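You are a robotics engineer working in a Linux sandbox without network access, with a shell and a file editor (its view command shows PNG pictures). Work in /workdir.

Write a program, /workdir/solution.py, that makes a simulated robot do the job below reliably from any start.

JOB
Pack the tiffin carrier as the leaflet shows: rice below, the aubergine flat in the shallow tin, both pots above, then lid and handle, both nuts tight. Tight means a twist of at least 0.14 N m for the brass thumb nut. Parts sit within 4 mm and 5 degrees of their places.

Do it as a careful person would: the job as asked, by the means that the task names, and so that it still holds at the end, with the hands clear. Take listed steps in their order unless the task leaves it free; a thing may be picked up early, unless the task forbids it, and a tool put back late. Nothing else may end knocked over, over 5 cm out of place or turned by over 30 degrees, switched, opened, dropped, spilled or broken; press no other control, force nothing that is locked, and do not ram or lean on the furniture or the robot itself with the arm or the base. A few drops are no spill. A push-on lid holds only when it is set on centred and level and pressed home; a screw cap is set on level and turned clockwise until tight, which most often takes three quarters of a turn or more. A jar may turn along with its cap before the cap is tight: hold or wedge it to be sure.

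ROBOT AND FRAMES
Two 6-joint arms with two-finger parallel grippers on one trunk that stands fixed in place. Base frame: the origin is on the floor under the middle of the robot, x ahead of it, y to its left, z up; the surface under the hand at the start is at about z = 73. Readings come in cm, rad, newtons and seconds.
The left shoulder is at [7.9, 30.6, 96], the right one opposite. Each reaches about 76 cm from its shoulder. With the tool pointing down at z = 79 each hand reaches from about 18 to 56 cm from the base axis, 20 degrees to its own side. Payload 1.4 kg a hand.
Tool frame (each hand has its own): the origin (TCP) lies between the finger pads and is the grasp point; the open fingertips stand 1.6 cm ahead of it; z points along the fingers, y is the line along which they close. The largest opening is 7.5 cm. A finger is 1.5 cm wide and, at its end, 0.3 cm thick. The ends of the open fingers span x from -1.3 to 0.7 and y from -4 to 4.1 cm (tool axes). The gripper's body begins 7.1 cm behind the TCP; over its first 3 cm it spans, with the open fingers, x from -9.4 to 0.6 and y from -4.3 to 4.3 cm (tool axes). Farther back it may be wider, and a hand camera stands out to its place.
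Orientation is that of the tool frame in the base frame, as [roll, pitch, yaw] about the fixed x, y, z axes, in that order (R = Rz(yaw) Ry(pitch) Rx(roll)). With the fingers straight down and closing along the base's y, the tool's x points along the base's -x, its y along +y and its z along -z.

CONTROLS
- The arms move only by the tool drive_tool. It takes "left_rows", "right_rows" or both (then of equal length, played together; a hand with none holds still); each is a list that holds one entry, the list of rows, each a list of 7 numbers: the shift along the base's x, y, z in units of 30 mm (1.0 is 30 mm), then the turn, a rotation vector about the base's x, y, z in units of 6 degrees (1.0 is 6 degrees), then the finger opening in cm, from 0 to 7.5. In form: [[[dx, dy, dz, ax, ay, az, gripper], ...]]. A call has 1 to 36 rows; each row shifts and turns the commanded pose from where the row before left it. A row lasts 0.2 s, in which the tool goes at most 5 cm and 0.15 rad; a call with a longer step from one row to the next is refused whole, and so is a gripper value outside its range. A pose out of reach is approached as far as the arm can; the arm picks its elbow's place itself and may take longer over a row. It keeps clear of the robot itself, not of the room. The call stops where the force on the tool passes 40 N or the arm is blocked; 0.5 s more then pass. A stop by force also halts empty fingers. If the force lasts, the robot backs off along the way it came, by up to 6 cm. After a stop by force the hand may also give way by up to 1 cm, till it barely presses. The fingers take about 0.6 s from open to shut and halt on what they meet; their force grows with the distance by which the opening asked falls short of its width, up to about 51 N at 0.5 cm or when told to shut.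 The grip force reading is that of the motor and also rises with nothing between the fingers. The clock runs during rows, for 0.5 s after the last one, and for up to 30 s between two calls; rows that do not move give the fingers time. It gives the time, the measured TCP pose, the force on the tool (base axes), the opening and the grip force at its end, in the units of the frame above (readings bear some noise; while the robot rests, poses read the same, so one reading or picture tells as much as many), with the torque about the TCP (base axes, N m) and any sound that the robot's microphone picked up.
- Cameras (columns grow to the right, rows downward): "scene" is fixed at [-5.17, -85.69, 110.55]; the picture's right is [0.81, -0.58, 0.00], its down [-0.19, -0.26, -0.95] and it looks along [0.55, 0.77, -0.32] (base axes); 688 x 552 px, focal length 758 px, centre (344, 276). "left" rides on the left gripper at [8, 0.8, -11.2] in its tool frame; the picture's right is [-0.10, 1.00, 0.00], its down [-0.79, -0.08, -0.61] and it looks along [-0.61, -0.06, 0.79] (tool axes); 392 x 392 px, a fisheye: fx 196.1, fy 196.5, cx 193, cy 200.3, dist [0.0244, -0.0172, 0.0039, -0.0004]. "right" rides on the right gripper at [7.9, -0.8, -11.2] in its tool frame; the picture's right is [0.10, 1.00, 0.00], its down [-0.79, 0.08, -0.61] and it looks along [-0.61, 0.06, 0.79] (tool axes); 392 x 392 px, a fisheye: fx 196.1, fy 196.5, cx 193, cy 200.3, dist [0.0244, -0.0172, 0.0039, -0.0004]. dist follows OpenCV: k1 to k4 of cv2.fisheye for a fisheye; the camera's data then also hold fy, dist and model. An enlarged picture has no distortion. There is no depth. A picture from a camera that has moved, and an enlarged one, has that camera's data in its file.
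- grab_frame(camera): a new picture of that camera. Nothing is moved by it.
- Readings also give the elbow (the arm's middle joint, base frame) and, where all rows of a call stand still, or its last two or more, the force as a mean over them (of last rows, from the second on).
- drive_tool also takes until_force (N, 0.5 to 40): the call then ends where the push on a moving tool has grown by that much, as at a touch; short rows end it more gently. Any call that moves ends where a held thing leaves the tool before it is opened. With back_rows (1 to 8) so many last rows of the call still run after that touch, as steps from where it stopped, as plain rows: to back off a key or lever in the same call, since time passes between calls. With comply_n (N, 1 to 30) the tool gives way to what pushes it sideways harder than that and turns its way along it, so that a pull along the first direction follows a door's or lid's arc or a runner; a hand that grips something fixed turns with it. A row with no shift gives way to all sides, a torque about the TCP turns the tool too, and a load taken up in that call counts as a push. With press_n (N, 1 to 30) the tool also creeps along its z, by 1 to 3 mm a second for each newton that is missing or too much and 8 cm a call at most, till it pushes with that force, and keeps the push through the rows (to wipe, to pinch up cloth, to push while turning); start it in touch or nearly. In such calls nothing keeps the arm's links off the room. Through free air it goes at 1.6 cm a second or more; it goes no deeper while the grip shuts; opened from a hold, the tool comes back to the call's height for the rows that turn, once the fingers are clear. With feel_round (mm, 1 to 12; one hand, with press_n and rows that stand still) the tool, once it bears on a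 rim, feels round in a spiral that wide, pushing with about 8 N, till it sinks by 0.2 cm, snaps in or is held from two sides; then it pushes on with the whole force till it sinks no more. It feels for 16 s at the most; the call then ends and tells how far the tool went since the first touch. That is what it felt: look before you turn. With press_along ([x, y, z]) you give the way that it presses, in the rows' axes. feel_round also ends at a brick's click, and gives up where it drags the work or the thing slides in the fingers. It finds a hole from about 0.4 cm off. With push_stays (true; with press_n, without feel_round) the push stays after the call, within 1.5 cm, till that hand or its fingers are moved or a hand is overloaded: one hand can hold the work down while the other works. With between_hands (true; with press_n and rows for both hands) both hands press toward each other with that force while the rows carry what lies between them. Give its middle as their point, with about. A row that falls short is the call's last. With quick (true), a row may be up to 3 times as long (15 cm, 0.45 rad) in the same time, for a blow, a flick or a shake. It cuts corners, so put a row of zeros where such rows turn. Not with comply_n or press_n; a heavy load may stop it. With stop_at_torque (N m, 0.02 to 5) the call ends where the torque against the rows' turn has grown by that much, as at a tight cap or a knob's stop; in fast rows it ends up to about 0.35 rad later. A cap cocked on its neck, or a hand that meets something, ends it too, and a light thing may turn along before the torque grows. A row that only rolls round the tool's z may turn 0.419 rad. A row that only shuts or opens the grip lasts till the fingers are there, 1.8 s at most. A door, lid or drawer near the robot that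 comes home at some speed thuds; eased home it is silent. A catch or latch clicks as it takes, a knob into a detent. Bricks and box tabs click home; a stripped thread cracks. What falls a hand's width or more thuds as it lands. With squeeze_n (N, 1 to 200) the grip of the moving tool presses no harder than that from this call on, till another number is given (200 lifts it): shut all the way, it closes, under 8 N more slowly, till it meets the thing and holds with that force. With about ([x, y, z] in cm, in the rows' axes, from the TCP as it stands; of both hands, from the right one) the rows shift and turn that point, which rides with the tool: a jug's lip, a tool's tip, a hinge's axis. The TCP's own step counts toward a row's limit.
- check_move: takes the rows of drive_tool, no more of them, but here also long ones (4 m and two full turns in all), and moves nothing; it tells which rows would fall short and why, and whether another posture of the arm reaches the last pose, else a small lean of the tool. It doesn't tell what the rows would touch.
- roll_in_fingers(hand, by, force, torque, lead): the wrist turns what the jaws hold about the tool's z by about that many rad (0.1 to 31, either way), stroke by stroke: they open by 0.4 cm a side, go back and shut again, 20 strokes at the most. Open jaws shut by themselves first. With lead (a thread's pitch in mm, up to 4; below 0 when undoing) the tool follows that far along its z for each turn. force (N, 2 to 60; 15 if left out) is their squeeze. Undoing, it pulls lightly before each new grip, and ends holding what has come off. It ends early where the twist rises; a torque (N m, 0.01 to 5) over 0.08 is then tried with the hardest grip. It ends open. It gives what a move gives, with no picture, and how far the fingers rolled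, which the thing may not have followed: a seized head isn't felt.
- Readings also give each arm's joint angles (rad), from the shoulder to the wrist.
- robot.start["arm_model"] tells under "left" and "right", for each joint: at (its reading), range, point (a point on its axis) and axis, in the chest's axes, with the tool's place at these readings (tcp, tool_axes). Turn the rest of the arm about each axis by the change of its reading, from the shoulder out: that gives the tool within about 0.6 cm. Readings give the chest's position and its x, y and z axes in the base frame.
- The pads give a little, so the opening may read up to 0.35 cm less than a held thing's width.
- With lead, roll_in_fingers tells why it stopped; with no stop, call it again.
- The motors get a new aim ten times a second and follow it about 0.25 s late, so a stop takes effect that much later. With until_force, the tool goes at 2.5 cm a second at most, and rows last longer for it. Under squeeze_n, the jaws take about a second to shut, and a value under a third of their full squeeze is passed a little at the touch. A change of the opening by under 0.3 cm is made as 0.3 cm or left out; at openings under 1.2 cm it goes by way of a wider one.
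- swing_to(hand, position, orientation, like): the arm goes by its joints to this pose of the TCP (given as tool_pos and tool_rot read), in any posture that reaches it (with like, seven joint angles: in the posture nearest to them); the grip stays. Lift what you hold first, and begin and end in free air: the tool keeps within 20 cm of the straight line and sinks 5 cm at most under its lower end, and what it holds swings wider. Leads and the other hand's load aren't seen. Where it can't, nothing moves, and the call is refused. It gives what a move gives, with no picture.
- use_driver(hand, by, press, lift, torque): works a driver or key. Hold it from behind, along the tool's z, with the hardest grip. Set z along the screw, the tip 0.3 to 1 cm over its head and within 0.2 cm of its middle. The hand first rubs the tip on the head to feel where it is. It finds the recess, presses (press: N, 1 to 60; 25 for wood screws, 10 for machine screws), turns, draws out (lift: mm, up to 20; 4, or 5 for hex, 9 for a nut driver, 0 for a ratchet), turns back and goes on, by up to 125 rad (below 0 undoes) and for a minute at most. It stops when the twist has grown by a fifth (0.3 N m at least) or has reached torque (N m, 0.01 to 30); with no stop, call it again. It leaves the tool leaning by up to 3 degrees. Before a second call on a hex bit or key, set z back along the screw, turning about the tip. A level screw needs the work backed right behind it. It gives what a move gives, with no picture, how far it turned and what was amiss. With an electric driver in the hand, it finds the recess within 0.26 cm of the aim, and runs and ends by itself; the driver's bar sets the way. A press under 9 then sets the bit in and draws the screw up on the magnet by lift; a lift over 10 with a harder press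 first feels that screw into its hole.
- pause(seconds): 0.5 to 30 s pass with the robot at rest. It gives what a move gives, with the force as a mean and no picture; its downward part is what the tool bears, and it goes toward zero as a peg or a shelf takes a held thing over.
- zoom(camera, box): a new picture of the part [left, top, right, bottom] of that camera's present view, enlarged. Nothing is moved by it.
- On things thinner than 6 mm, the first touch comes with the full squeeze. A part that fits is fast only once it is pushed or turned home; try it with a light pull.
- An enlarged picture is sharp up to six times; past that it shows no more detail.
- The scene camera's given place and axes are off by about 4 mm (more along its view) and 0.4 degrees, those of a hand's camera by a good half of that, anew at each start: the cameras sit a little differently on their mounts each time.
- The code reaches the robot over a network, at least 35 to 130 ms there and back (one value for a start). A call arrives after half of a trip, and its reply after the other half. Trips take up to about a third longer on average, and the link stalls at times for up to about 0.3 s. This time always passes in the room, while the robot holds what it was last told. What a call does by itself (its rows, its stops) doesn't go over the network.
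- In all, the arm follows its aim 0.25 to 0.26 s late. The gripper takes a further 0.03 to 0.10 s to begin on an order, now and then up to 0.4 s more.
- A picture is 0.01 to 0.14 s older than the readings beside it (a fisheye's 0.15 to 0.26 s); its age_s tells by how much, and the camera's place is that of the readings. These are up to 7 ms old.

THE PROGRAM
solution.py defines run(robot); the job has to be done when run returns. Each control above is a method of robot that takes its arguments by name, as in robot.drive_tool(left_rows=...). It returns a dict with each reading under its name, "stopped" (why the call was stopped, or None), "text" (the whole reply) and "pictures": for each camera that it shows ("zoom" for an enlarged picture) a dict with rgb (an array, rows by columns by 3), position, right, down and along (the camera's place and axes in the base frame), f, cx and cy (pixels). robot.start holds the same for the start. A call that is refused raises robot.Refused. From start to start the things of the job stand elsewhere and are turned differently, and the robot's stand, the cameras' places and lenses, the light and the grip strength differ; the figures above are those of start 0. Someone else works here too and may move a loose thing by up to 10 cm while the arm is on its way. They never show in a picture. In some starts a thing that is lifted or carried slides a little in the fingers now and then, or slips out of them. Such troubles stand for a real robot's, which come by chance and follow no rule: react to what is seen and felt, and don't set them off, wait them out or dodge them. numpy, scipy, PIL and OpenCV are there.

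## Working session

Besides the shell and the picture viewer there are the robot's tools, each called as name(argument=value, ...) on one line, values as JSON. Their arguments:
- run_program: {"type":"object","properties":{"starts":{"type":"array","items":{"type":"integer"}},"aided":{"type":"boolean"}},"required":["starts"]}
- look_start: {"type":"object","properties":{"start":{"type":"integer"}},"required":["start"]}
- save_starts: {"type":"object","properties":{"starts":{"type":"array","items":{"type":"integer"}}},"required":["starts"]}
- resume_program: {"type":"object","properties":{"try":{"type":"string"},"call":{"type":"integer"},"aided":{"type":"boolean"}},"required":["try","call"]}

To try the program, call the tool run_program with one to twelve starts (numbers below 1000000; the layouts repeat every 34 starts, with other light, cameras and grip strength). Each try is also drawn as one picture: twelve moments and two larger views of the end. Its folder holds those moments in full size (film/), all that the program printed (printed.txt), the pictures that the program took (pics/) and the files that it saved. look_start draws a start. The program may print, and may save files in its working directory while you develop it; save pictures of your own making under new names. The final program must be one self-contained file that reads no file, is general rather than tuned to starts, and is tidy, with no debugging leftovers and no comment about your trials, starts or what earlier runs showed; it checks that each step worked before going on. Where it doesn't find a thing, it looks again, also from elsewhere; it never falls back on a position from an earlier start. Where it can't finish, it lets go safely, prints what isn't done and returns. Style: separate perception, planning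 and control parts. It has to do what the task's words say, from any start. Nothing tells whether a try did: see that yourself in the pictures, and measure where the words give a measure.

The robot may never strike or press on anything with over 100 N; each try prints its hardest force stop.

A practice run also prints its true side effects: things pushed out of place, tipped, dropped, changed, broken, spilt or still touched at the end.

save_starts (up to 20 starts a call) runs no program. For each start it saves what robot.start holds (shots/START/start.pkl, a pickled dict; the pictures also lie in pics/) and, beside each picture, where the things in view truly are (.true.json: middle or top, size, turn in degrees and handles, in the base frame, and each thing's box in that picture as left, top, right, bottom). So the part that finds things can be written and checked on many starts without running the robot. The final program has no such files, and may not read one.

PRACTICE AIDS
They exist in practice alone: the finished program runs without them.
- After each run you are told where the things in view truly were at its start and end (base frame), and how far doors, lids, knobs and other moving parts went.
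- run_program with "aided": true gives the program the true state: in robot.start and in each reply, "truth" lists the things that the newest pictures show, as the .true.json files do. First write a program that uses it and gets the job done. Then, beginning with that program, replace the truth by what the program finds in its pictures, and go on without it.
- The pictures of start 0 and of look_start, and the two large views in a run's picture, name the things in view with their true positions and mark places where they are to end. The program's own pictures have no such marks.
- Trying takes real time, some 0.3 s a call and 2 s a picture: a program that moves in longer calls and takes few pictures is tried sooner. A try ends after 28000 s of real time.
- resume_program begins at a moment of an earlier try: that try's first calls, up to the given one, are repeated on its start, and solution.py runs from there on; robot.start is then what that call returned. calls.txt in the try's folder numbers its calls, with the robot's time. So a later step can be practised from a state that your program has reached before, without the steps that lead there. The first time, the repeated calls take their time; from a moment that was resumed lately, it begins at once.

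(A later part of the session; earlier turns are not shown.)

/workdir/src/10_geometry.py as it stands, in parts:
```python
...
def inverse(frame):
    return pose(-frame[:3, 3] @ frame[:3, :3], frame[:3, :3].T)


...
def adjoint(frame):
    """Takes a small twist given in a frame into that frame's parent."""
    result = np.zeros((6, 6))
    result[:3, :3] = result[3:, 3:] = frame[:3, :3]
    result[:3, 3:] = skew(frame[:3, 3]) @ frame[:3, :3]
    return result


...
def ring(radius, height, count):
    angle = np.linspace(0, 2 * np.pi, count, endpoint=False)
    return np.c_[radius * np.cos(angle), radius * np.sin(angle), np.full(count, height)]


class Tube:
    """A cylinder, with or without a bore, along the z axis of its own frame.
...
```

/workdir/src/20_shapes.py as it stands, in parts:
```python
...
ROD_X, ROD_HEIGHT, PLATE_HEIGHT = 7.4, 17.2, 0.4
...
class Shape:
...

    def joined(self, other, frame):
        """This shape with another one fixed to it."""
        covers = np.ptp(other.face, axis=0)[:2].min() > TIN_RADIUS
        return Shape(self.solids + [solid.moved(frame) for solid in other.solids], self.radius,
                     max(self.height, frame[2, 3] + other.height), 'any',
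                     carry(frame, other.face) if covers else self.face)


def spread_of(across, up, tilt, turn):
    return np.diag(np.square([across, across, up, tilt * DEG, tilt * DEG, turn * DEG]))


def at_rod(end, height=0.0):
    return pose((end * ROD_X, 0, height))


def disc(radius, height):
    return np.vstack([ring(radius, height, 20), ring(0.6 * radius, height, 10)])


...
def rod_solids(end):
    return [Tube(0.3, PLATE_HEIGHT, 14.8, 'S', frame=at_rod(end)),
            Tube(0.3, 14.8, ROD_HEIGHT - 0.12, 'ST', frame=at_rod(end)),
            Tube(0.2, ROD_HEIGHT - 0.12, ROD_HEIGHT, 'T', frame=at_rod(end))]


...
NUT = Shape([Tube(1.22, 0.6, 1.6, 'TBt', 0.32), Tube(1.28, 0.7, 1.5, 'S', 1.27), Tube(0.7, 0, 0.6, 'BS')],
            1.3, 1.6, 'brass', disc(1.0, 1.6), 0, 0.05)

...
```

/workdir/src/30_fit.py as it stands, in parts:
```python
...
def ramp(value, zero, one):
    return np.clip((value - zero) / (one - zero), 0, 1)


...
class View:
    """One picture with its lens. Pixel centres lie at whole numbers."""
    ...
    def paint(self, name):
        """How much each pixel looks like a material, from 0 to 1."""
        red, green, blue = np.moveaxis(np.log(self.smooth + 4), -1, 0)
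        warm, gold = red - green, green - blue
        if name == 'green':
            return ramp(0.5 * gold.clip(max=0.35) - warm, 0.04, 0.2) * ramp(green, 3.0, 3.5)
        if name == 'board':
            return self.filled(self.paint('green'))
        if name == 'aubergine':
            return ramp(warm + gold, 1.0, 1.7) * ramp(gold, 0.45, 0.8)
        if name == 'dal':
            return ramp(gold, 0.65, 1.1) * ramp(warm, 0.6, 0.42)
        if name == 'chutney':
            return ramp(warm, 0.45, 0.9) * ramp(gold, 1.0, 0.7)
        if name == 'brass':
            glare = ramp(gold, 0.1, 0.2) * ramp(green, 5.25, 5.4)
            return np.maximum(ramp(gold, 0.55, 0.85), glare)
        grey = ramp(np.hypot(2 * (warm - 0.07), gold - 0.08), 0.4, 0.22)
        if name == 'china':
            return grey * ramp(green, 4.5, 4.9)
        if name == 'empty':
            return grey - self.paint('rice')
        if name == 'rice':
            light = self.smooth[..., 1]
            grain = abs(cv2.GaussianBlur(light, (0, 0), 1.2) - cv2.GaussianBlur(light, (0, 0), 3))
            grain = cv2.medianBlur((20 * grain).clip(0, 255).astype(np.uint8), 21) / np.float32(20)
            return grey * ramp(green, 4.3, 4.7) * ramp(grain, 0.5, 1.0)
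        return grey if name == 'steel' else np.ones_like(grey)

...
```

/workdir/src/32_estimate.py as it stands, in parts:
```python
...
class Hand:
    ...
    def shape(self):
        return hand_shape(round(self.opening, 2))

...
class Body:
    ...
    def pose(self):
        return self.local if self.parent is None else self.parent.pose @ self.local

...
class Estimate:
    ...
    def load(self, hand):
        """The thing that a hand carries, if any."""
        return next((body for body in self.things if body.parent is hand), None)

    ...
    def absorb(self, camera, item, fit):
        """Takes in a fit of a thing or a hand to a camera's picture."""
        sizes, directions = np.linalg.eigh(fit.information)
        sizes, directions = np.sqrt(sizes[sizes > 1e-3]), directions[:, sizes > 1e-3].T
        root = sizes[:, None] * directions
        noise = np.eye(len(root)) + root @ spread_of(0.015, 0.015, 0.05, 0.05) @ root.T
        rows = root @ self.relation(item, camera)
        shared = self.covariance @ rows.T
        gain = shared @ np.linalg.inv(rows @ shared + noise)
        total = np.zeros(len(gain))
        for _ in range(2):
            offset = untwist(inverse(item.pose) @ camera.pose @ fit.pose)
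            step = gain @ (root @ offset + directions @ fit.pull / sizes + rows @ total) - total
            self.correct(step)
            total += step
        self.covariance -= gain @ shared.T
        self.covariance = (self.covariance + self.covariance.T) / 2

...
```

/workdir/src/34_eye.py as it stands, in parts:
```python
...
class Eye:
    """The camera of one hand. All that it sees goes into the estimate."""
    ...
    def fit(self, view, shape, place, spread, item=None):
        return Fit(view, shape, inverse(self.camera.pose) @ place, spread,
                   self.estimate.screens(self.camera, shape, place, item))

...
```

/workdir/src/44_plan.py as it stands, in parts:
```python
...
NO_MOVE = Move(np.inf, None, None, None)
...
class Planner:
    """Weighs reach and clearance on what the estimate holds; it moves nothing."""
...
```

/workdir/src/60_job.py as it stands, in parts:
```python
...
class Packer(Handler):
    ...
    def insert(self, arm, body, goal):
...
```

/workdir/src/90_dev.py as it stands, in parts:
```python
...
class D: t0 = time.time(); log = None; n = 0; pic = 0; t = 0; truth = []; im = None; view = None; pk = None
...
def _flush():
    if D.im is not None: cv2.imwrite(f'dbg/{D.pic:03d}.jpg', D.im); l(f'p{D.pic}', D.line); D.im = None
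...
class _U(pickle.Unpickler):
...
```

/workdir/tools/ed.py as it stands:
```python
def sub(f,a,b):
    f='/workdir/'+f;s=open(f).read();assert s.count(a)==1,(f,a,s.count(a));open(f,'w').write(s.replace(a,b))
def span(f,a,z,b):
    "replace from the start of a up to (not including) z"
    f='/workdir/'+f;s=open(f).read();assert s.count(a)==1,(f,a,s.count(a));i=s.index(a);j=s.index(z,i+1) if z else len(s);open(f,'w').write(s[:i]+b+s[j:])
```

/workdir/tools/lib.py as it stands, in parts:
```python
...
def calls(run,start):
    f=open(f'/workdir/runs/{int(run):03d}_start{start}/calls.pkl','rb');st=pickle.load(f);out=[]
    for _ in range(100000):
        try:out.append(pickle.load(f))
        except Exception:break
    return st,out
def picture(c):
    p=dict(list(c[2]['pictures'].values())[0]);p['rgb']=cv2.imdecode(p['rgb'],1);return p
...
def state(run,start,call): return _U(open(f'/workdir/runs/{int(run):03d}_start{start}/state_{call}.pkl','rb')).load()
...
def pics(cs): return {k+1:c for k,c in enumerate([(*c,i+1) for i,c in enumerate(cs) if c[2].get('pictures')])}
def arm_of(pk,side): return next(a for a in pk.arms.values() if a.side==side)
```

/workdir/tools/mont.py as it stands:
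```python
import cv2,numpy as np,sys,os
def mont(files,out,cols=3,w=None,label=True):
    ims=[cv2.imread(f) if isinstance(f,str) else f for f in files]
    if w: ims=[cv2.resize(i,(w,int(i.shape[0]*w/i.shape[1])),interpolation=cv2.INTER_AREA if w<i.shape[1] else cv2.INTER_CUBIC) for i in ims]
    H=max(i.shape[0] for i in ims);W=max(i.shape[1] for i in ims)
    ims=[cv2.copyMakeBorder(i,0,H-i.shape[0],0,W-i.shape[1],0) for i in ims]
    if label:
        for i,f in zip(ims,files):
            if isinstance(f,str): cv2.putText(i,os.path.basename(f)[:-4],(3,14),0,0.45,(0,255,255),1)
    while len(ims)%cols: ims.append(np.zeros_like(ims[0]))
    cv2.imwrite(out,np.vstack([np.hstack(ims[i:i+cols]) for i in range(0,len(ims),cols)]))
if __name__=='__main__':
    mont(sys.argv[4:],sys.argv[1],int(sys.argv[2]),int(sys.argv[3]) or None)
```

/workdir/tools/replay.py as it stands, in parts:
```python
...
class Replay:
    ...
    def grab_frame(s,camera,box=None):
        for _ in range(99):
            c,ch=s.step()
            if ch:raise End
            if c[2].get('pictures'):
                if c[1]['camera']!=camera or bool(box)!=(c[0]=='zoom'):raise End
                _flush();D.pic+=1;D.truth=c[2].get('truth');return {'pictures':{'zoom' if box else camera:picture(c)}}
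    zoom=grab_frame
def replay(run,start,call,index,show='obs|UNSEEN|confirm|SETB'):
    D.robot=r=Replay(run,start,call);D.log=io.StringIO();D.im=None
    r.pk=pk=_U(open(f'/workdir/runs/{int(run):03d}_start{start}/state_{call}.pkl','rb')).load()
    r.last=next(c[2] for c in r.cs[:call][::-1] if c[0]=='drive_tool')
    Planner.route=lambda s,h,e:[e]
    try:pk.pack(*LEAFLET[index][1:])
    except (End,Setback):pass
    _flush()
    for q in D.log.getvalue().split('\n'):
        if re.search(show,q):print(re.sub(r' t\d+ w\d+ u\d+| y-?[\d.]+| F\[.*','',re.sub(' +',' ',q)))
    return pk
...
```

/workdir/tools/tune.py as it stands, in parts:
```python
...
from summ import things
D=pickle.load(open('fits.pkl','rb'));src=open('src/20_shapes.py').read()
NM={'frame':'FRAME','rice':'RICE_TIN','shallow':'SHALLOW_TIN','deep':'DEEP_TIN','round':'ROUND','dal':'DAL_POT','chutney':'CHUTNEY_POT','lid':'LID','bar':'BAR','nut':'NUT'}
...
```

```bash
cd /workdir; W=330 tools/lg 12 26 19 | sed 's/(\[31.8, -8.6, 82.8\], -60.0, 0)/f0/; s/, /,/g; s/ \[\]$//'
```

```text
[c21 p9] obs nut rel [6.75 .39 18.62] ax[.5 -3.2] y-30.8 TRUE [6.59 .59 18.8] t2 y69.0 F[31.8,-8.6,82.8] -60.0 0; s(0.15) .77/3.4 .34/0.9 .05/0.7
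[c26 p12] obs nut rel [7.72 .21 18.02] ax[-.8 -.6] y-29.8 TRUE [7.4 .33 18.5] t3 y70.0 F[31.8,-8.6,82.8] -60.0 0; s(0.08) .42/1.1 .12/1.0 .09/1.1 .10/0.9 .07/1.0
[c33 p15] obs nut rel [7.29 .04 17.7] ax[-.6 -.8] y-30.5 TRUE [6.99 .22 18.11] t3 y70.0 F[31.8,-8.6,82.8] -60.0 0; s(0.05) .15/1.2 .15/1.1 .22/1.0 .06/1.3 .27/1.5 .11/1.2 .15/1.1
[c39 p15] in hand [.23 .12 -2.21 .05 -. -.79]
[c39 p15] hover [.2 -.21 .9] 10.0 3 f0 F [-1.46,-2.87,-1.5] T [.07,.0,.0] w 2.52 tcp [27.96,-1.22,94.67] j6 -1.312
[c40 p15] centre [. -.01 .4] 10.0 2 f0 F [-1.06,-2.32,-1.03] T [-.02,.04,-.02] w 2.52 tcp [27.72,-.96,94.15] j6 -1.312
[c41 p15] centre [. .19 .3] 10.0 2 f0 F [-1.68,-3.0,-1.61] T [.02,.04,.03] w 2.52 tcp [27.8,-.86,94.07] j6 -1.312
[c42 p15] centre [-.1 -.11 .] 10.0 2 f0 F [1.49,2.09,.2] T [.01,.04,-.03] w 2.52 tcp [27.75,-1.17,93.86] j6 -1.312
[c43 p15] centre [-.1 -.01 .2] 10.0 2 f0 F [1.17,2.66,-.16] T [.04,.0,-.01] w 2.52 tcp [27.85,-1.1,94.02] j6 -1.312
[c44 p15] centre [. -.11 .2] 10.0 2 f0 F [.41,1.03,-1.48] T [.0,.0,-.04] w 2.52 tcp [27.88,-1.11,94.06] j6 -1.312
[c45 p15] down [.2 .09 .3] 10.0 2 f0 F [-1.4,-3.61,-1.65] T [.01,.01,-.02] w 2.52 tcp [28.02,-.95,94.09] j6 -1.312
[c46 p15] down [.1 -.01 .2] 10.0 2 f0 F [-.46,-.78,-.4] T [.02,-.02,-.03] w 2.52 tcp [27.86,-1.0,93.97] j6 -1.312
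[c47 p15] down [.1 -.01 .1] 10.0 2 f0 F [-.03,-1.22,-.81] T [.02,-.02,.01] w 2.52 tcp [27.82,-1.02,93.85] j6 -1.312
[c48 p15] down [.1 -.01 .1] 10.0 2 f0 F [-.94,-2.72,-1.02] T [.02,.0,.0] w 2.52 tcp [27.8,-1.01,93.82] j6 -1.312
[c50 p16] turn .6 {} [. .19 .1] -23.0 3 f0 F [-.95,-1.1,-.57] T [.02,-.02,.03] w 2.52 tcp [27.89,-.96,93.78] j6 -.757
[c52 p17] PULL [. .09 .6] -24.0 3 f0 F [2.05,3.31,-.43] T [-.01,-.03,.01] w 2.52 tcp [27.95,-1.05,94.3] j6 -.757
[c54 p18] turn -.6 {} [-.1 -.41 .5] 9.0 2 f0 F [1.91,3.07,.29] T [-.02,.02,-.03] w 2.52 tcp [27.7,-1.34,94.31] j6 -1.3
[c55 p18] centre [-.1 -.01 .4] 10.0 2 f0 F [-1.3,-3.24,-1.69] T [-.02,.04,-.02] w 2.52 tcp [27.69,-.94,94.21] j6 -1.304
[c56 p18] centre [. .09 .3] 10.0 2 f0 F [-1.59,-3.0,-1.39] T [-.02,.03,-.04] w 2.52 tcp [27.89,-.92,94.12] j6 -1.309
[c57 p18] centre [. .09 .3] 10.0 2 f0 F [-1.4,-2.73,-.8] T [-.04,-.05,-.02] w 2.52 tcp [27.9,-.91,94.12] j6 -1.309
[c58 p18] centre [.1 .19 .2] 6.0 2 f0 F [-.69,-1.02,-.9] T [.01,.02,.01] w 2.49 tcp [27.94,-.9,93.99] j6 -1.309
[c59 p18] centre [. -.11 .1] 6.0 2 f0 F [1.76,3.04,-.23] T [-.03,.02,.04] w 2.49 tcp [27.8,-1.08,93.92] j6 -1.309
[c60 p18] down [-.1 -.11 .] 6.0 2 f0 F [-.16,-.1,-.41] T [-.03,-.01,.02] w 2.49 tcp [27.79,-1.12,93.83] j6 -1.309
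[c61 p18] down [. -.01 .] 6.0 2 f0 F [-1.65,-3.28,-1.72] T [.0,-.06,-.03] w 2.49 tcp [27.89,-1.0,93.77] j6 -1.309
[c62 p18] down [. -.01 -.1] 6.0 2 f0 F [-1.51,-3.14,.25] T [-.01,-.02,-.01] w 2.49 tcp [27.86,-.98,93.69] j6 -1.309
[c63 p18] down [. -.01 -.2] 6.0 2 f0 F [-1.99,-2.58,-1.16] T [.01,.04,-.03] w 2.49 tcp [27.86,-.98,93.59] j6 -1.309
[c65 p19] press [-.1 -.01 -.9] 6.0 0 ([31.9,-8.6,82.8],-60.0,0) F [-.15,.58,2.17] T [-.02,.03,.02] w 2.49 tcp [27.93,-1.06,92.79] j6 -1.309
[c67 p20] turn .8 {'press_n': 4} [-.1 -.01 -.9] -41.0 0 ([31.9,-8.6,82.8],-60.0,0) F [-1.73,-2.46,3.79] T [.08,.14,.08] w 2.46 tcp [27.99,-1.09,92.55] j6 -.581
[c69 p21] PULL [-.1 -.01 -.9] -41.0 0 ([31.9,-8.6,82.8],-60.0,0) F [2.65,3.75,.4] T [-.08,.16,.04] w 2.46 tcp [27.99,-1.12,92.7] j6 -.576
[c71 p22] back [-.1 -.01 -.9] -41.0 0 ([31.9,-8.6,82.8],-60.0,0) F [-.5,-1.4,3.69] T [.0,.18,.06] w 2.46 tcp [27.93,-1.05,92.6] j6 -.576
[c72 p22] ROLL [-.1 -.01 -1.] 148.0 0 ([31.9,-8.6,82.8],-60.0,0) F [.57,.66,.47] T [.04,-.02,.05] w 3.89 tcp [27.8,-1.34,92.48] j6 .194 ['fingers rolled: 3.002','strokes: 3']
[c74 p23] ROLL [-.07 -.01 -1.2] 35.0 0 ([32.1,-8.2,82.8],-65.0,0) F [1.03,1.6,-.7] T [-.06,.05,.05] w 3.89 tcp [28.91,-.45,91.83] j6 2.046 ['fingers rolled: 13.736','strokes: 9']
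[c76 p24] ROLL [.03 -.01 -1.3] -142.0 0 ([32.0,-8.2,82.8],-65.0,0) F [-.95,-.24,-1.15] T [.0,-.01,.04] w 5.89 tcp [29.01,-.47,92.45] j6 2.051 ['fingers rolled: 2.81','strokes: 5']
[c77 p25] Traceback (most recent call last):; File "solution.py",line 2161,in run; try: (PROBES.get(D.start) or PROBES.get('all') or _run)(D.robot); ~~~~~~~~~~~~~~~~~~~~~~~~~~~~~~~~~~~~~~~~~~~~~~~~~~^^^^^^^^^; File "solution.py",line 2224,in _nut; p.persist(p.pack,*LEAFLET[10][1:]); ~~~~~~~~~^^^^^^^^^^^^^^^^^^^^^^^^^^; File "solution.py",line 2108,in g; r = o(*a,**k); File "solution.py",line 1929,in persist; if step(*arguments):; ~~~~^^^^^^^^^^^^; File "solution.py",line 1982,in pack; self.insert(arm,body,move.goal); ~~~~~~~~~~~^^^^^^^^^^^^^^^^^^^^^^; File "solution.py",line 2217,in _insert; raise RuntimeError('end of probe');RuntimeError: end of probe;
[c77 p25] END
```

```bash
cd /workdir; P=1 tools/lg 12 26 0 34 | cut -c1-250; python3 tools/mont.py pics/m.jpg 3 588 runs/012_start26/dbg/{008,009,011,012,014,015}.jpg
```

```text
[c0 p0] STEP pack ['nut']
[c0 p0] PICK nut right [38.8 -45.3 76.2] hd45 ln0 room0.94; went left [26. 19. 99.5] hd-79 ln55 room0.49 off [.31 .02]; went right [38.8 -45.3 80.7] hd45 ln0 room0.80 off [.55 .03]; s(0.5) .48/1.5 .09/0.3; p1 boar 90 fram 44 ; p2 boar 84 fram! 40v73p
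[c8 p3] confirm nut [39.1 -45.4 75.1] t3 err[-.6 -.6 .1] T0; s(0.5) 1.25/3.0 .18/0.2; p3 ~nut 82v100p98 ; p4 boar 76 fram! 38v47p100 chut! 42v100p100 plat 62 dal 51 nut 72 nut 73 
[c11 p5] discover right chutney [27.7 -46.9 74.5] t27 err[-1.7 -.3 -1.1] T23 | missing []; p5 ?chut 61v100p99 
[c12 p6] confirm nut [39.1 -45.3 75.] t3 err[-.6 -.5 .] T0; s(0.15) .44/0.9 .14/0.9; s(0.06) .10/0.9 .04/1.0; grip right .0 -> 2.52 16.3; went right [28. -2.8 94.6] hd134 ln-0 room0.31 off [.48 .01]; p6 nut 74 ; p7 boar 83 fram 59 plat 92 nut 58 ; p8
[c21 p9] obs nut rel [6.75 .39 18.62] ax[.5 -3.2] y-30.8 TRUE [6.59 .59 18.8] t2 y69.0 F[31.8, -8.6, 82.8] -60.0 0; s(0.15) .77/3.4 .34/0.9 .05/0.7; p9 fram 58 ~nut 79v85p99 ; p10 boar 83 fram 57 plat 94 nut 69 ; p11 fram! 35v49p100 nut 44 
[c26 p12] obs nut rel [7.72 .21 18.02] ax[-.8 -.6] y-29.8 TRUE [7.4 .33 18.5] t3 y70.0 F[31.8, -8.6, 82.8] -60.0 0; s(0.08) .42/1.1 .12/1.0 .09/1.1 .10/0.9 .07/1.0; p12 fram 51 nut 74 ; p13 boar 64 fram 59 plat 89 nut 67 ; p14 fram! 36v51p100 nut 55 
[c33 p15] obs nut rel [7.29 .04 17.7] ax[-.6 -.8] y-30.5 TRUE [6.99 .22 18.11] t3 y70.0 F[31.8, -8.6, 82.8] -60.0 0; s(0.05) .15/1.2 .15/1.1 .22/1.0 .06/1.3 .27/1.5 .11/1.2 .15/1.1
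```

View /workdir/pics/m.jpg

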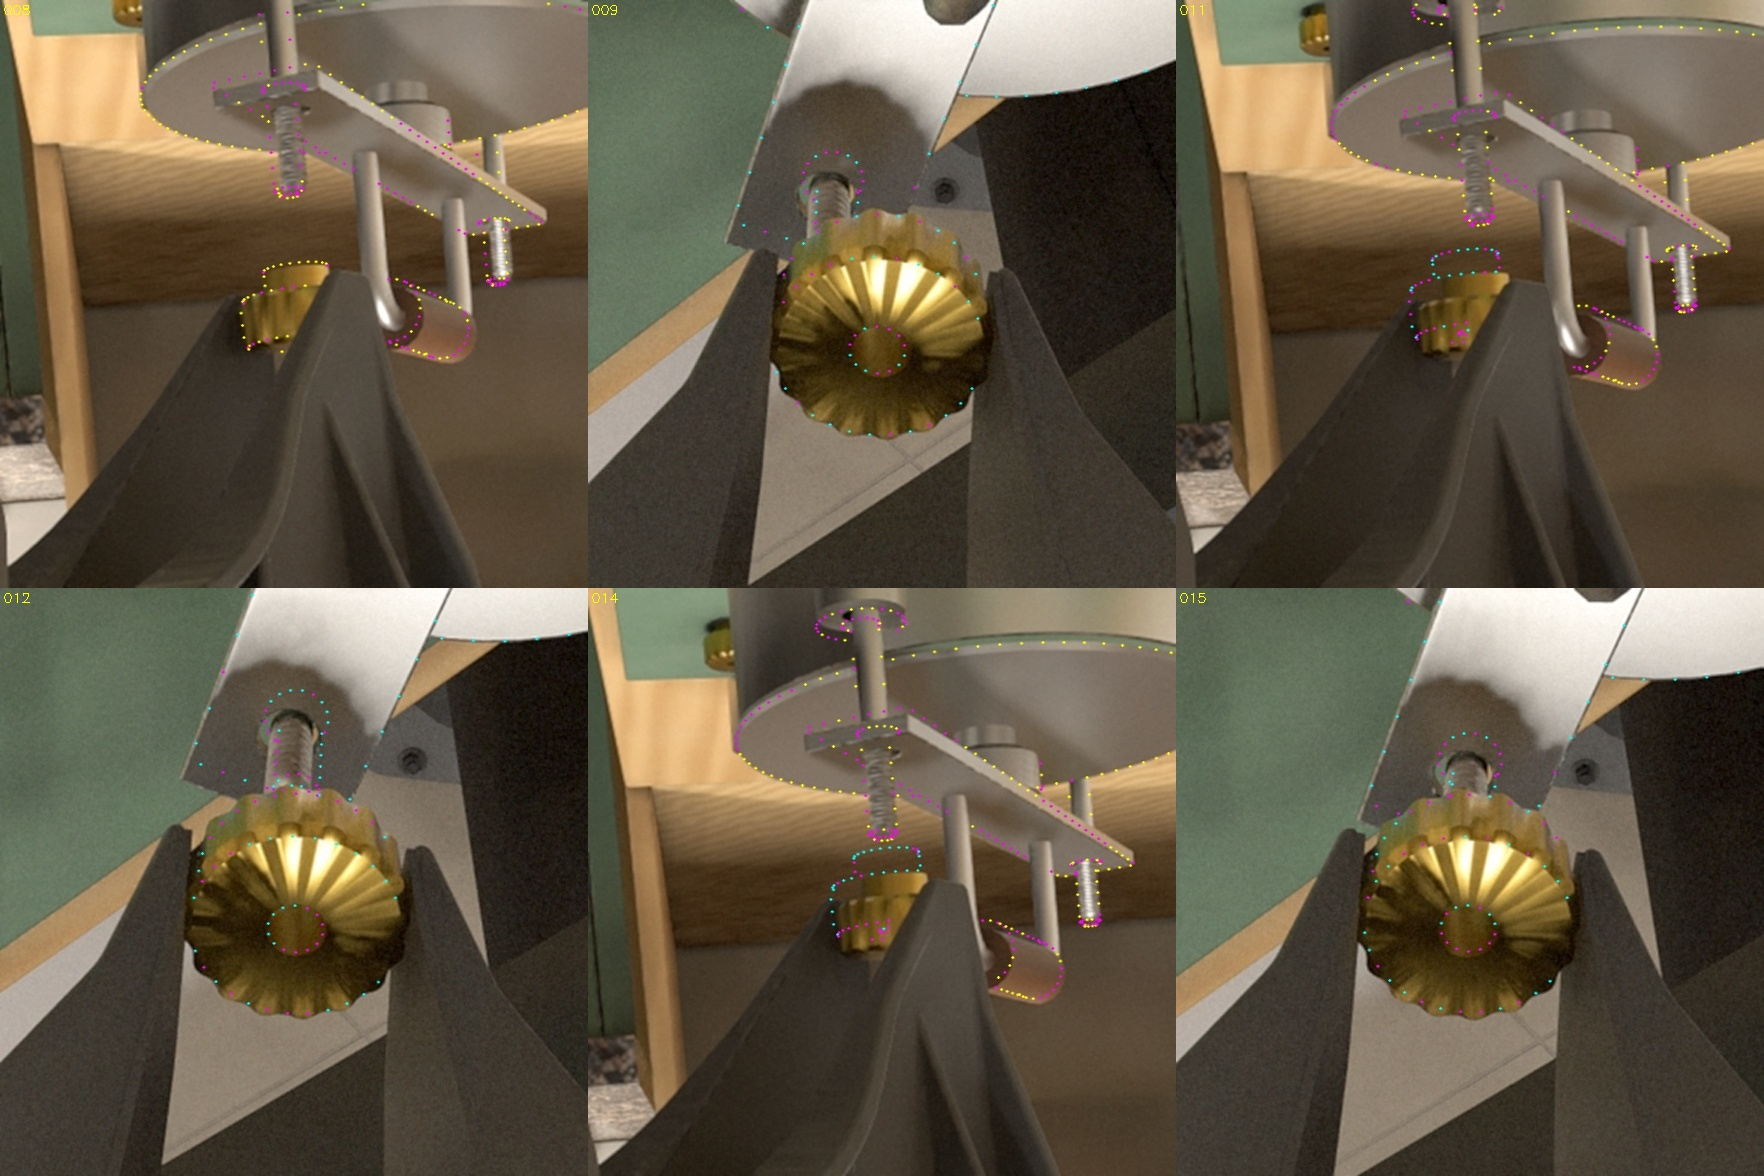

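```bash
cd /workdir/tools; cat > /tmp/pb.py <<'E'
import sys;sys.path.insert(0,'/workdir/tools')
from lib import *
ims=[];C={}
for r,s,p,sc in [(12,26,11,355),(12,26,12,355),(10,26,167,355),(10,4,204,399),(10,4,220,399),(10,20,263,594),(10,20,261,594),(10,4,218,399),(10,26,193,355),(10,20,264,594)]:
    if (r,s) not in C:C[r,s]=pics(calls(r,s)[1]),state(10,s,sc)
    c=C[r,s][0][p];v=View(picture(c),arm_of(C[r,s][1],c[1]['camera']).eye.gains)
    red, green, blue = np.moveaxis(np.log(v.smooth + 4), -1, 0);warm, gold = red - green, green - blue
    g=lambda x:np.dstack([(255*x.clip(0,1)).astype('u1')]*3)
    ims+=[v.rgb[...,::-1],cv2.applyColorMap(g((gold-warm)/1.5),cv2.COLORMAP_JET),g(v.paint('brass'))]
mont([cv2.resize(i,(310,310)) for i in ims],'/workdir/pics/m.jpg',6)
E
python3 /tmp/pb.py
```

```text
(no output)
```

View /workdir/pics/m.jpg

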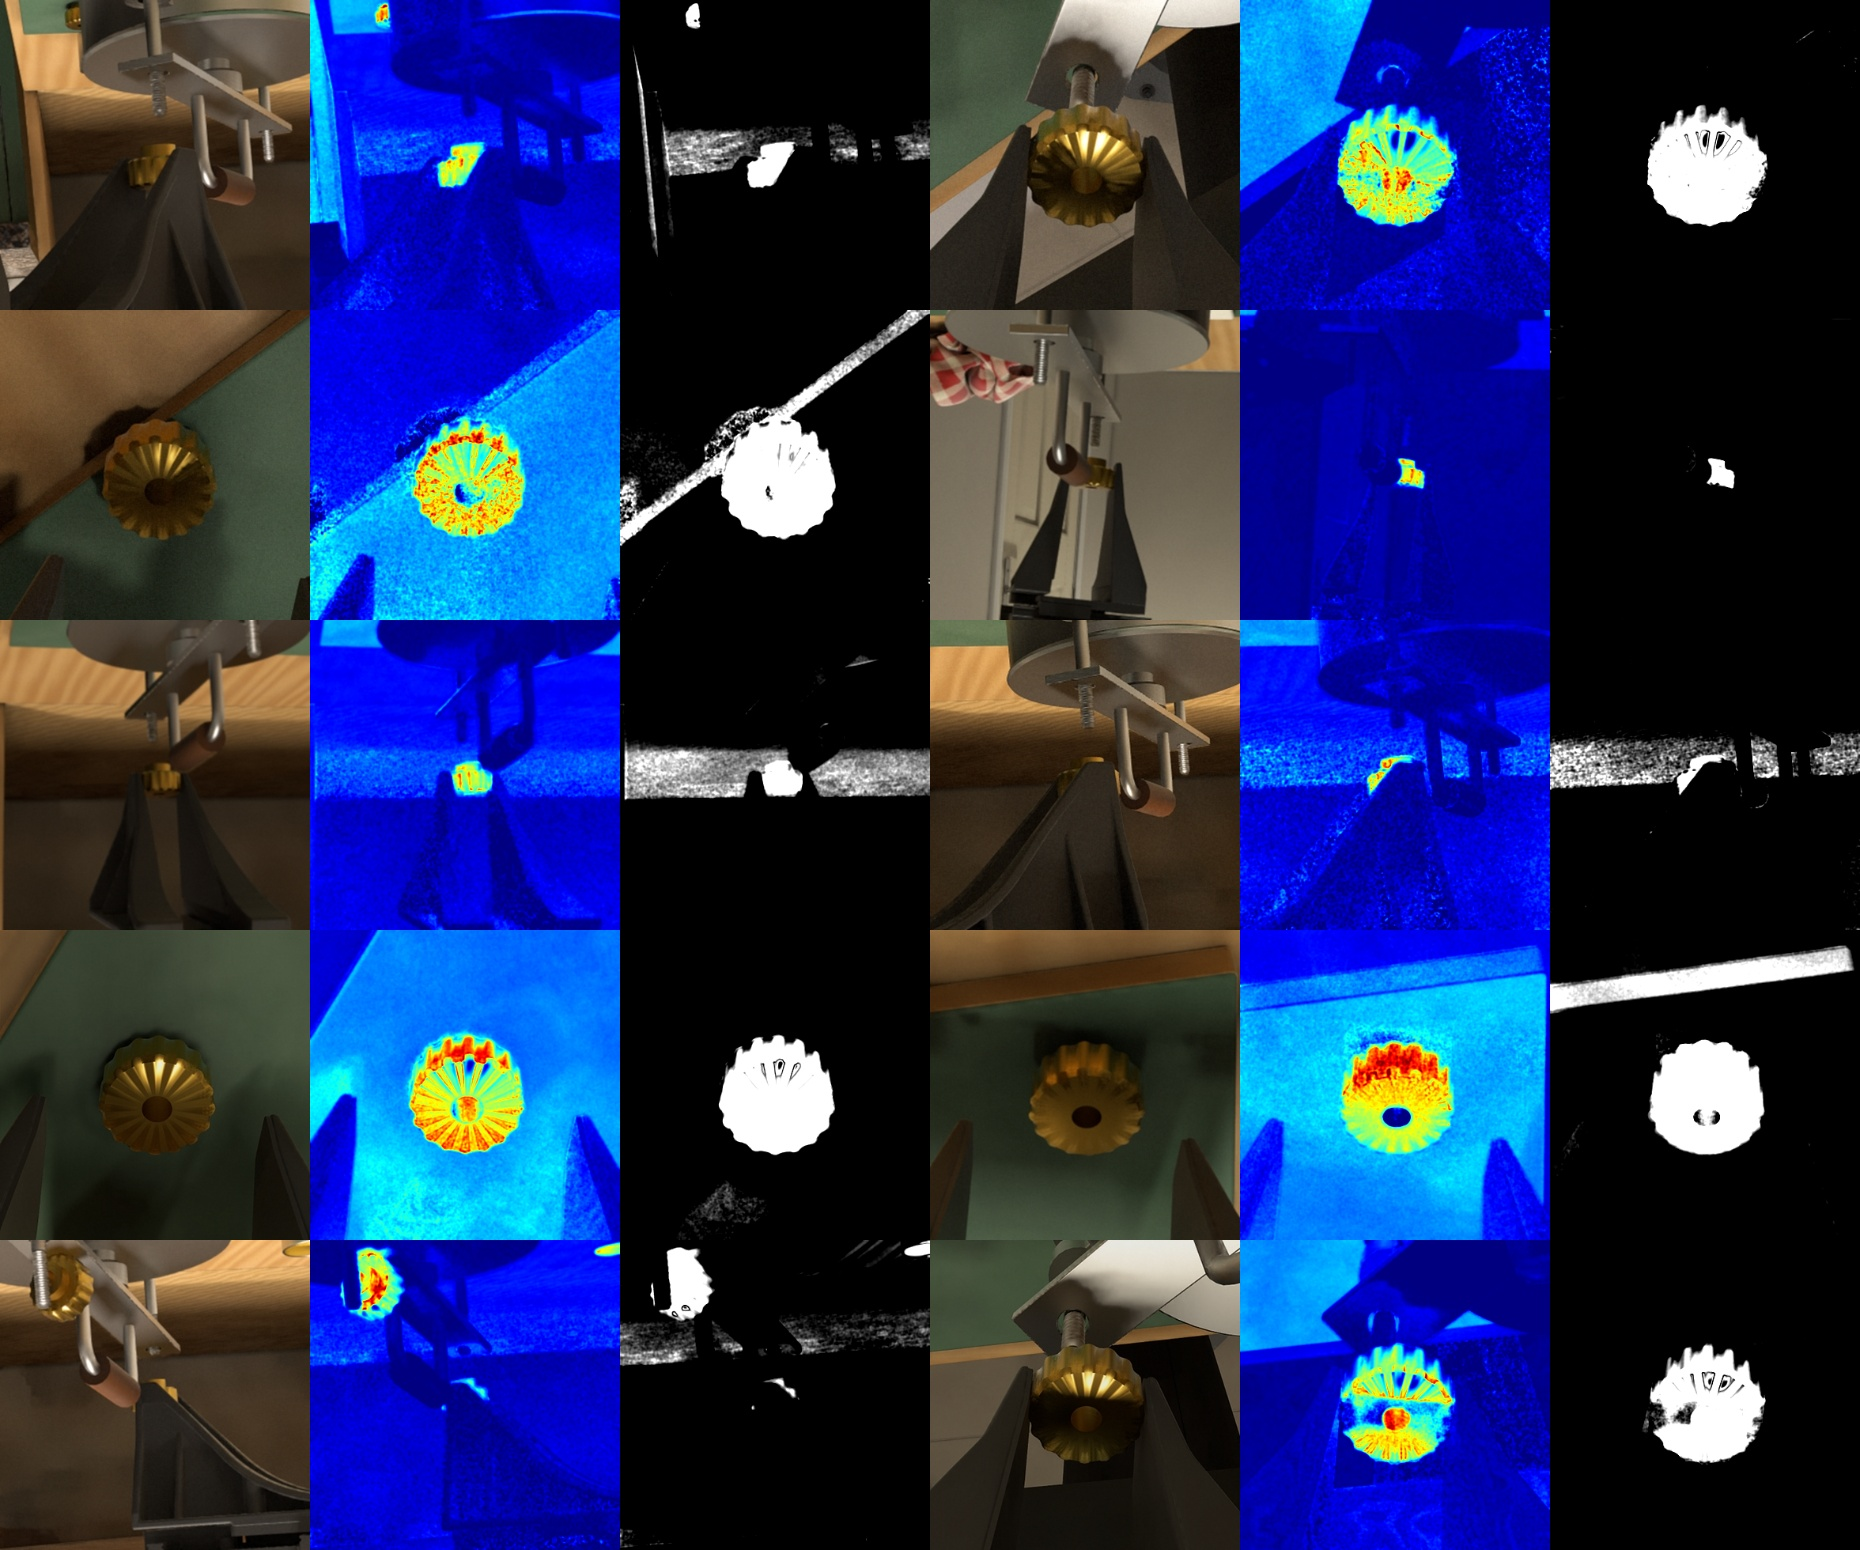

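```bash
cd /workdir/tools; python3 - <<'E'
from ed import *
sub('src/30_fit.py',"return np.maximum(ramp(gold, 0.55, 0.85), glare)","return np.maximum(ramp(gold, 0.5, 0.8) * ramp(gold - warm, 0.4, 0.7), glare)")
sub('src/20_shapes.py',"1.3, 1.6, 'brass', disc(1.0, 1.6), 0, 0.05)","1.3, 1.6, 'brass', np.vstack([disc(1.0, 1.6), ring(1.22, 1.1, 16), ring(0.7, 0.25, 12)]), 0, 0.05)")
sub('src/20_shapes.py',"""            Tube(0.3, 14.8, ROD_HEIGHT - 0.12, 'ST', frame=at_rod(end)),
            Tube(0.2, ROD_HEIGHT - 0.12, ROD_HEIGHT, 'T', frame=at_rod(end))]""","""            Tube(0.3, 14.8, ROD_HEIGHT - 0.12, 'S', frame=at_rod(end)),
            Tube(0.23, ROD_HEIGHT - 0.12, ROD_HEIGHT, 'T', frame=at_rod(end))]""")
sub('src/20_shapes.py',"""    def joined(self""","""    def vagueness(self, eye):
        \"\"\"The covariance that a rough outline leaves to a fit: along the line of sight, and in tilt.\"\"\"
        share, shift = self.roughness / self.radius, adjoint(pose(self.middle))
        result = spread_of(0.015, 0.015, max(0.05, 100 * share - 0.15), 0.05)
        result[:3, :3] += share ** 2 * np.outer(eye - self.middle, eye - self.middle)
        return shift @ result @ shift.T

    def joined(self""")
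sub('src/32_estimate.py',"root @ spread_of(0.015, 0.015, 0.05, 0.05) @ root.T","root @ fit.shape.vagueness(inverse(fit.pose)[:3, 3]) @ root.T")
sub('tools/replay.py',"""    r.pk=pk=_U(open(f'/workdir/runs/{int(run):03d}_start{start}/state_{call}.pkl','rb')).load()
    r.last=next(c[2] for c in r.cs[:call][::-1] if c[0]=='drive_tool')""","""    r.pk=pk=_U(open(f'/workdir/runs/{int(run):03d}_start{start}/state_{call}.pkl','rb')).load()
    r.last=next((c[2] for c in r.cs[:call][::-1] if c[0]=='drive_tool'),r.start)""")
sub('tools/replay.py',"""                if c[1]['camera']!=camera or bool(box)!=(c[0]=='zoom'):raise End
                _flush();D.pic+=1;""","""                _flush();D.pic+=1
                if c[1]['camera']!=camera or bool(box)!=(c[0]=='zoom') or box and abs(np.subtract(box,c[1]['box']).reshape(2,2).mean(0)).max()>25:continue
                """)
sub('tools/replay.py',"    Planner.route=","    Eye.discover=lambda e:0;Planner.parking=lambda *a:NO_MOVE\n    Planner.route=")
E
S='obs|UNSEEN|confirm|SETB|^ +p' python3 replay.py 10:20:594:10 10:26:355:10 10:26:402:11 10:4:472:11 11:26:0:10 12:26:0:10 | awk '{printf (/^ p/?"":"\n") "%s",$0}' | sed 's/boar [0-9]* //; s/plat [0-9]* //g'
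```

```text
10:20:594:10 p258 nut 73 
[c598 p259] confirm nut [ 25.7 -31.4 75. ] t0 err[-0.1 0.1 -0. ] T0 p259 nut 70  p260 nut 74 
[c601 p261] confirm nut [ 25.8 -31.4 75. ] t0 err[-0. 0.1 -0. ] T0 p261 nut 75  p262 fram 60 nut 68  p263 fram 45 nut 82 
[c611 p264] obs nut rel [ 7.17 0.21 18.34] ax[ 1. -0.8] sd[0.04 0.04 0.04] TRUE [ 7.08 0.3 18.5 ] t0 p264 fram 54 nut 75  p265 fram 58 nut 61  p266 fram 47 nut 73 
[c615 p267] obs nut rel [ 7.34 -0.16 18.43] ax[ 1.2 -0.6] sd[0.04 0.04 0.04] TRUE [ 7.31 -0.07 18.6 ] t1 p267 fram 53 nut 77  p268 fram 60 nut 65  p269 fram 43 nut 84 
[c621 p270] obs nut rel [ 7.27 -0.05 17.64] ax[ 1.4 -0.7] sd[0.04 0.04 0.04] TRUE [ 7.28 0.09 17.8 ] t1 p270 fram! 42v15p100 nut 73  p271 fram 59 nut 61  p272 fram 45 nut 84 
[c631 p273] obs nut rel [ 7.02 -0.03 17.07] ax[4.3 1.5] sd[0.11 0.17 0.25] TRUE [ 6.94 0.15 17.2 ] t1 p273 fram 47 ~nut 80v84p74 
10:26:355:10 p166 fram! 41v78p100 chut 51s19 dal 50s11 nut 56 
[c362 p167] confirm nut [ 39.1 -45.4 75. ] t2 err[-0.6 -0.6 0. ] T0 p167 ~nut 80v100p96  p168 fram! 35v55p100 chut 42 dal 61 nut 74 nut 62 
[c366 p170] confirm nut [ 39.1 -45.3 74.9] t3 err[-0.6 -0.5 -0.1] T0 p170 nut 78  p171 fram 60s11 nut! 63v87p47  p172 fram 48 nut 61 
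[c375 p173] obs nut rel [ 7.45 0.47 18.34] ax[0.9 0.8] sd[0.05 0.05 0.04] TRUE [ 7.18 0.54 18.7 ] t0 p173 fram 45 nut 72  p174 fram 59 nut! 54v87p37  p175 fram 47 nut 63 
[c379 p176] obs nut rel [ 7.16 -0.14 18.33] ax[0.5 7.6] sd[0.05 0.04 0.04] TRUE [ 6.94 0.02 18.71] t7 p176 fram 45 nut 75  p177 fram 60 nut! 67v83p34  p178 fram 46 nut 68 
[c385 p179] obs nut rel [ 7.31 -0.12 17.88] ax[0.5 7.4] sd[0.04 0.04 0.04] TRUE [ 7.07 0.06 18.21] t6 p179 fram 56 nut 77  p180 fram 59 nut! 77v82p39  p181 fram 45 nut! 75v45p49 
[c393 p182] obs nut rel [ 7.03 0.3 16.93] ax[3.8 1.1] sd[0.08 0.09 0.14] TRUE [ 6.86 0.47 17.3 ] t2 p182 fram 56 nut 76 
10:26:402:11 p188 chut! 31s19v100p65 dal 49 nut 66 
[c405 p189] confirm nut [ 26.4 -38.9 75. ] t5 err[-0.4 -0.4 0. ] T0 p189 ~nut 82v100p96  p190 chut! 17s10v94p45 nut 85 dal 46 
[c408 p191] confirm nut [ 26.5 -39.1 74.6] t5 err[-0.3 -0.6 -0.4] T0 p191 nut 71  p192 fram! 40v92p100 nut 67  p193 fram! 30v45p100 nut! 58v29p0 
[c417 p194] obs nut rel [-7.54 0.22 18.19] ax[ 0.6 -0.9] sd[0.08 0.18 0.26] TRUE [-7.62 0.26 18.6 ] t1 p194 fram 47 nut 69  p195 fram 44 nut 54  p196 fram! 27v47p100 nut! 64v34p6 
[c422 p197] obs nut rel [-7.38 -0.14 18.15] ax[-0.3 -0.6] sd[0.07 0.15 0.22] TRUE [-7.49 -0.17 18.4 ] t1 p197 fram 45 nut 69  p198 fram 46 nut 63  p199 fram! 30s13v48p100 nut! 61v25p7 
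[c428 p200] obs nut rel [-7.33 -0.02 17.62] ax[-1.1 -3. ] sd[0.06 0.14 0.2 ] TRUE [-7.43 -0.08 18. ] t3 p200 fram 43s11 nut 79  p201 fram 44 nut 72  p202 fram! 27v49p100 nut! 45v51p13 
[c438 p203] obs nut rel [-7.32 0.42 16.96] ax[-0. -2.9] sd[0.07 0.14 0.2 ] TRUE [-7.42 0.43 17.2 ] t1 p203 fram 55 nut 74 
10:4:472:11 p215 chut 44s16 dal 80 nut 68 
[c479 p216] confirm nut [ 31.1 -34.3 75. ] t3 err[ 0.8 0.2 -0. ] T0 p216 ~nut 76v100p100  p217 chut 43 nut 73 
[c482 p218] confirm nut [ 31. -34.5 75.1] t3 err[ 0.7 -0. 0.1] T0 p218 nut 77  p219 fram 52 nut 57  p220 fram! 29v41p100 ~nut 62v69p75 
[c490 p221] obs nut rel [-7.18 -0.04 18.82] ax[ 1. -1.3] sd[0.08 0.27 0.25] TRUE [-7.08 0.08 18.79] t0 p221 fram 60 ~nut 77v83p95  p222 fram 50 nut 62  p223 fram! 28v43p100 ~nut 70v74p76 
[c494 p224] obs nut rel [-7.62 0.01 18.7 ] ax[1.7 0.1] sd[0.08 0.27 0.25] TRUE [-7.6 0.11 18.68] t1 p224 fram 52 ~nut 74v83p91  p225 fram 54 nut 52  p226 fram! 32v44p100 nut 57 
[c498 p227] obs nut rel [-7.9 0.06 18.14] ax[ 4.4 -1.5] sd[0.08 0.25 0.23] TRUE [-7.85 0.2 18.18] t3 p227 fram 59 ~nut 76v82p91  p228 fram 62 nut 59  p229 fram! 33s13v47p100 nut 68 
[c506 p230] obs nut rel [-8.05 -0.06 17.28] ax[ 5.5 -0.4] sd[0.05 0.14 0.12] TRUE [-7.96 0.17 17.28] t3 p230 fram 57 nut 72 
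11:26:0:10 p2 fram 43s10 chut 46s15 dal 51s15 nut 62 
[c8 p3] confirm nut [ 39. -45.4 75. ] t4 err[-0.7 -0.6 0. ] T0 p3 ~nut 77v100p94  p4 fram! 38v56p100 chut 51 dal 53 nut 66 nut 63 
[c11 p5] confirm nut [ 39.1 -45.2 74.9] t4 err[-0.6 -0.4 -0.1] T0 p5 nut 76  p6 fram 57 nut 50  p7 fram 47 nut 68 
[c19 p8] obs nut rel [ 7.27 0.51 18.61] ax[1.8 2.3] sd[0.13 0.16 0.25] TRUE [ 7.11 0.61 18.81] t1 p8 fram 50 ~nut 70v85p86  p9 fram 66 nut 56  p10 fram 44 ~nut 77v42p68 
[c24 p11] obs nut rel [ 7.39 0.01 18.18] ax[ 1.9 -1.3] sd[0.06 0.05 0.03] TRUE [ 7.17 0.16 18.41] t2 p11 fram 48 nut 75  p12 fram 68 nut 63  p13 fram 44 nut! 71v52p49 
[c33 p14] obs nut rel [ 7.65 0.02 17.64] ax[ 1.5 -2.8] sd[0.06 0.05 0.07] TRUE [ 7.45 0.26 17.91] t2 p14 fram 53 nut 74 
12:26:0:10 p2 fram! 40v73p100 chut 47s20 dal 51s10 nut 52 
[c8 p3] confirm nut [ 39.1 -45.4 75. ] t0 err[-0.6 -0.6 -0. ] T0 p3 nut 70  p4 fram! 39v47p100 chut! 40v100p100 dal 49 nut 58 nut 67 
[c12 p6] confirm nut [ 39.1 -45.3 75. ] t3 err[-0.6 -0.5 -0. ] T0 p6 ~nut 78v100p97  p7 fram 59 nut 63  p8 fram 49 nut! 69v52p47 
[c21 p9] obs nut rel [ 6.6 0.44 18.66] ax[ 2.1 -4.6] sd[0.12 0.12 0.23] TRUE [ 6.58 0.59 18.8 ] t2 p9 fram 59 nut 68  p10 fram 57 nut 68  p11 fram 46 nut 75 
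[c26 p12] obs nut rel [ 7.52 0.17 18.27] ax[-0.2 -1. ] sd[0.05 0.04 0.04] TRUE [ 7.4 0.32 18.5 ] t3 p12 fram 53 nut 79  p13 fram 59 nut 67  p14 fram 45 nut 72 
[c33 p15] obs nut rel [ 7.09 -0.01 17.96] ax[ 1.3 -0.8] sd[0.14 0.14 0.26] TRUE [ 6.97 0.2 18.1 ] t3 p15 fram 46 ~nut 78v83p78 
```

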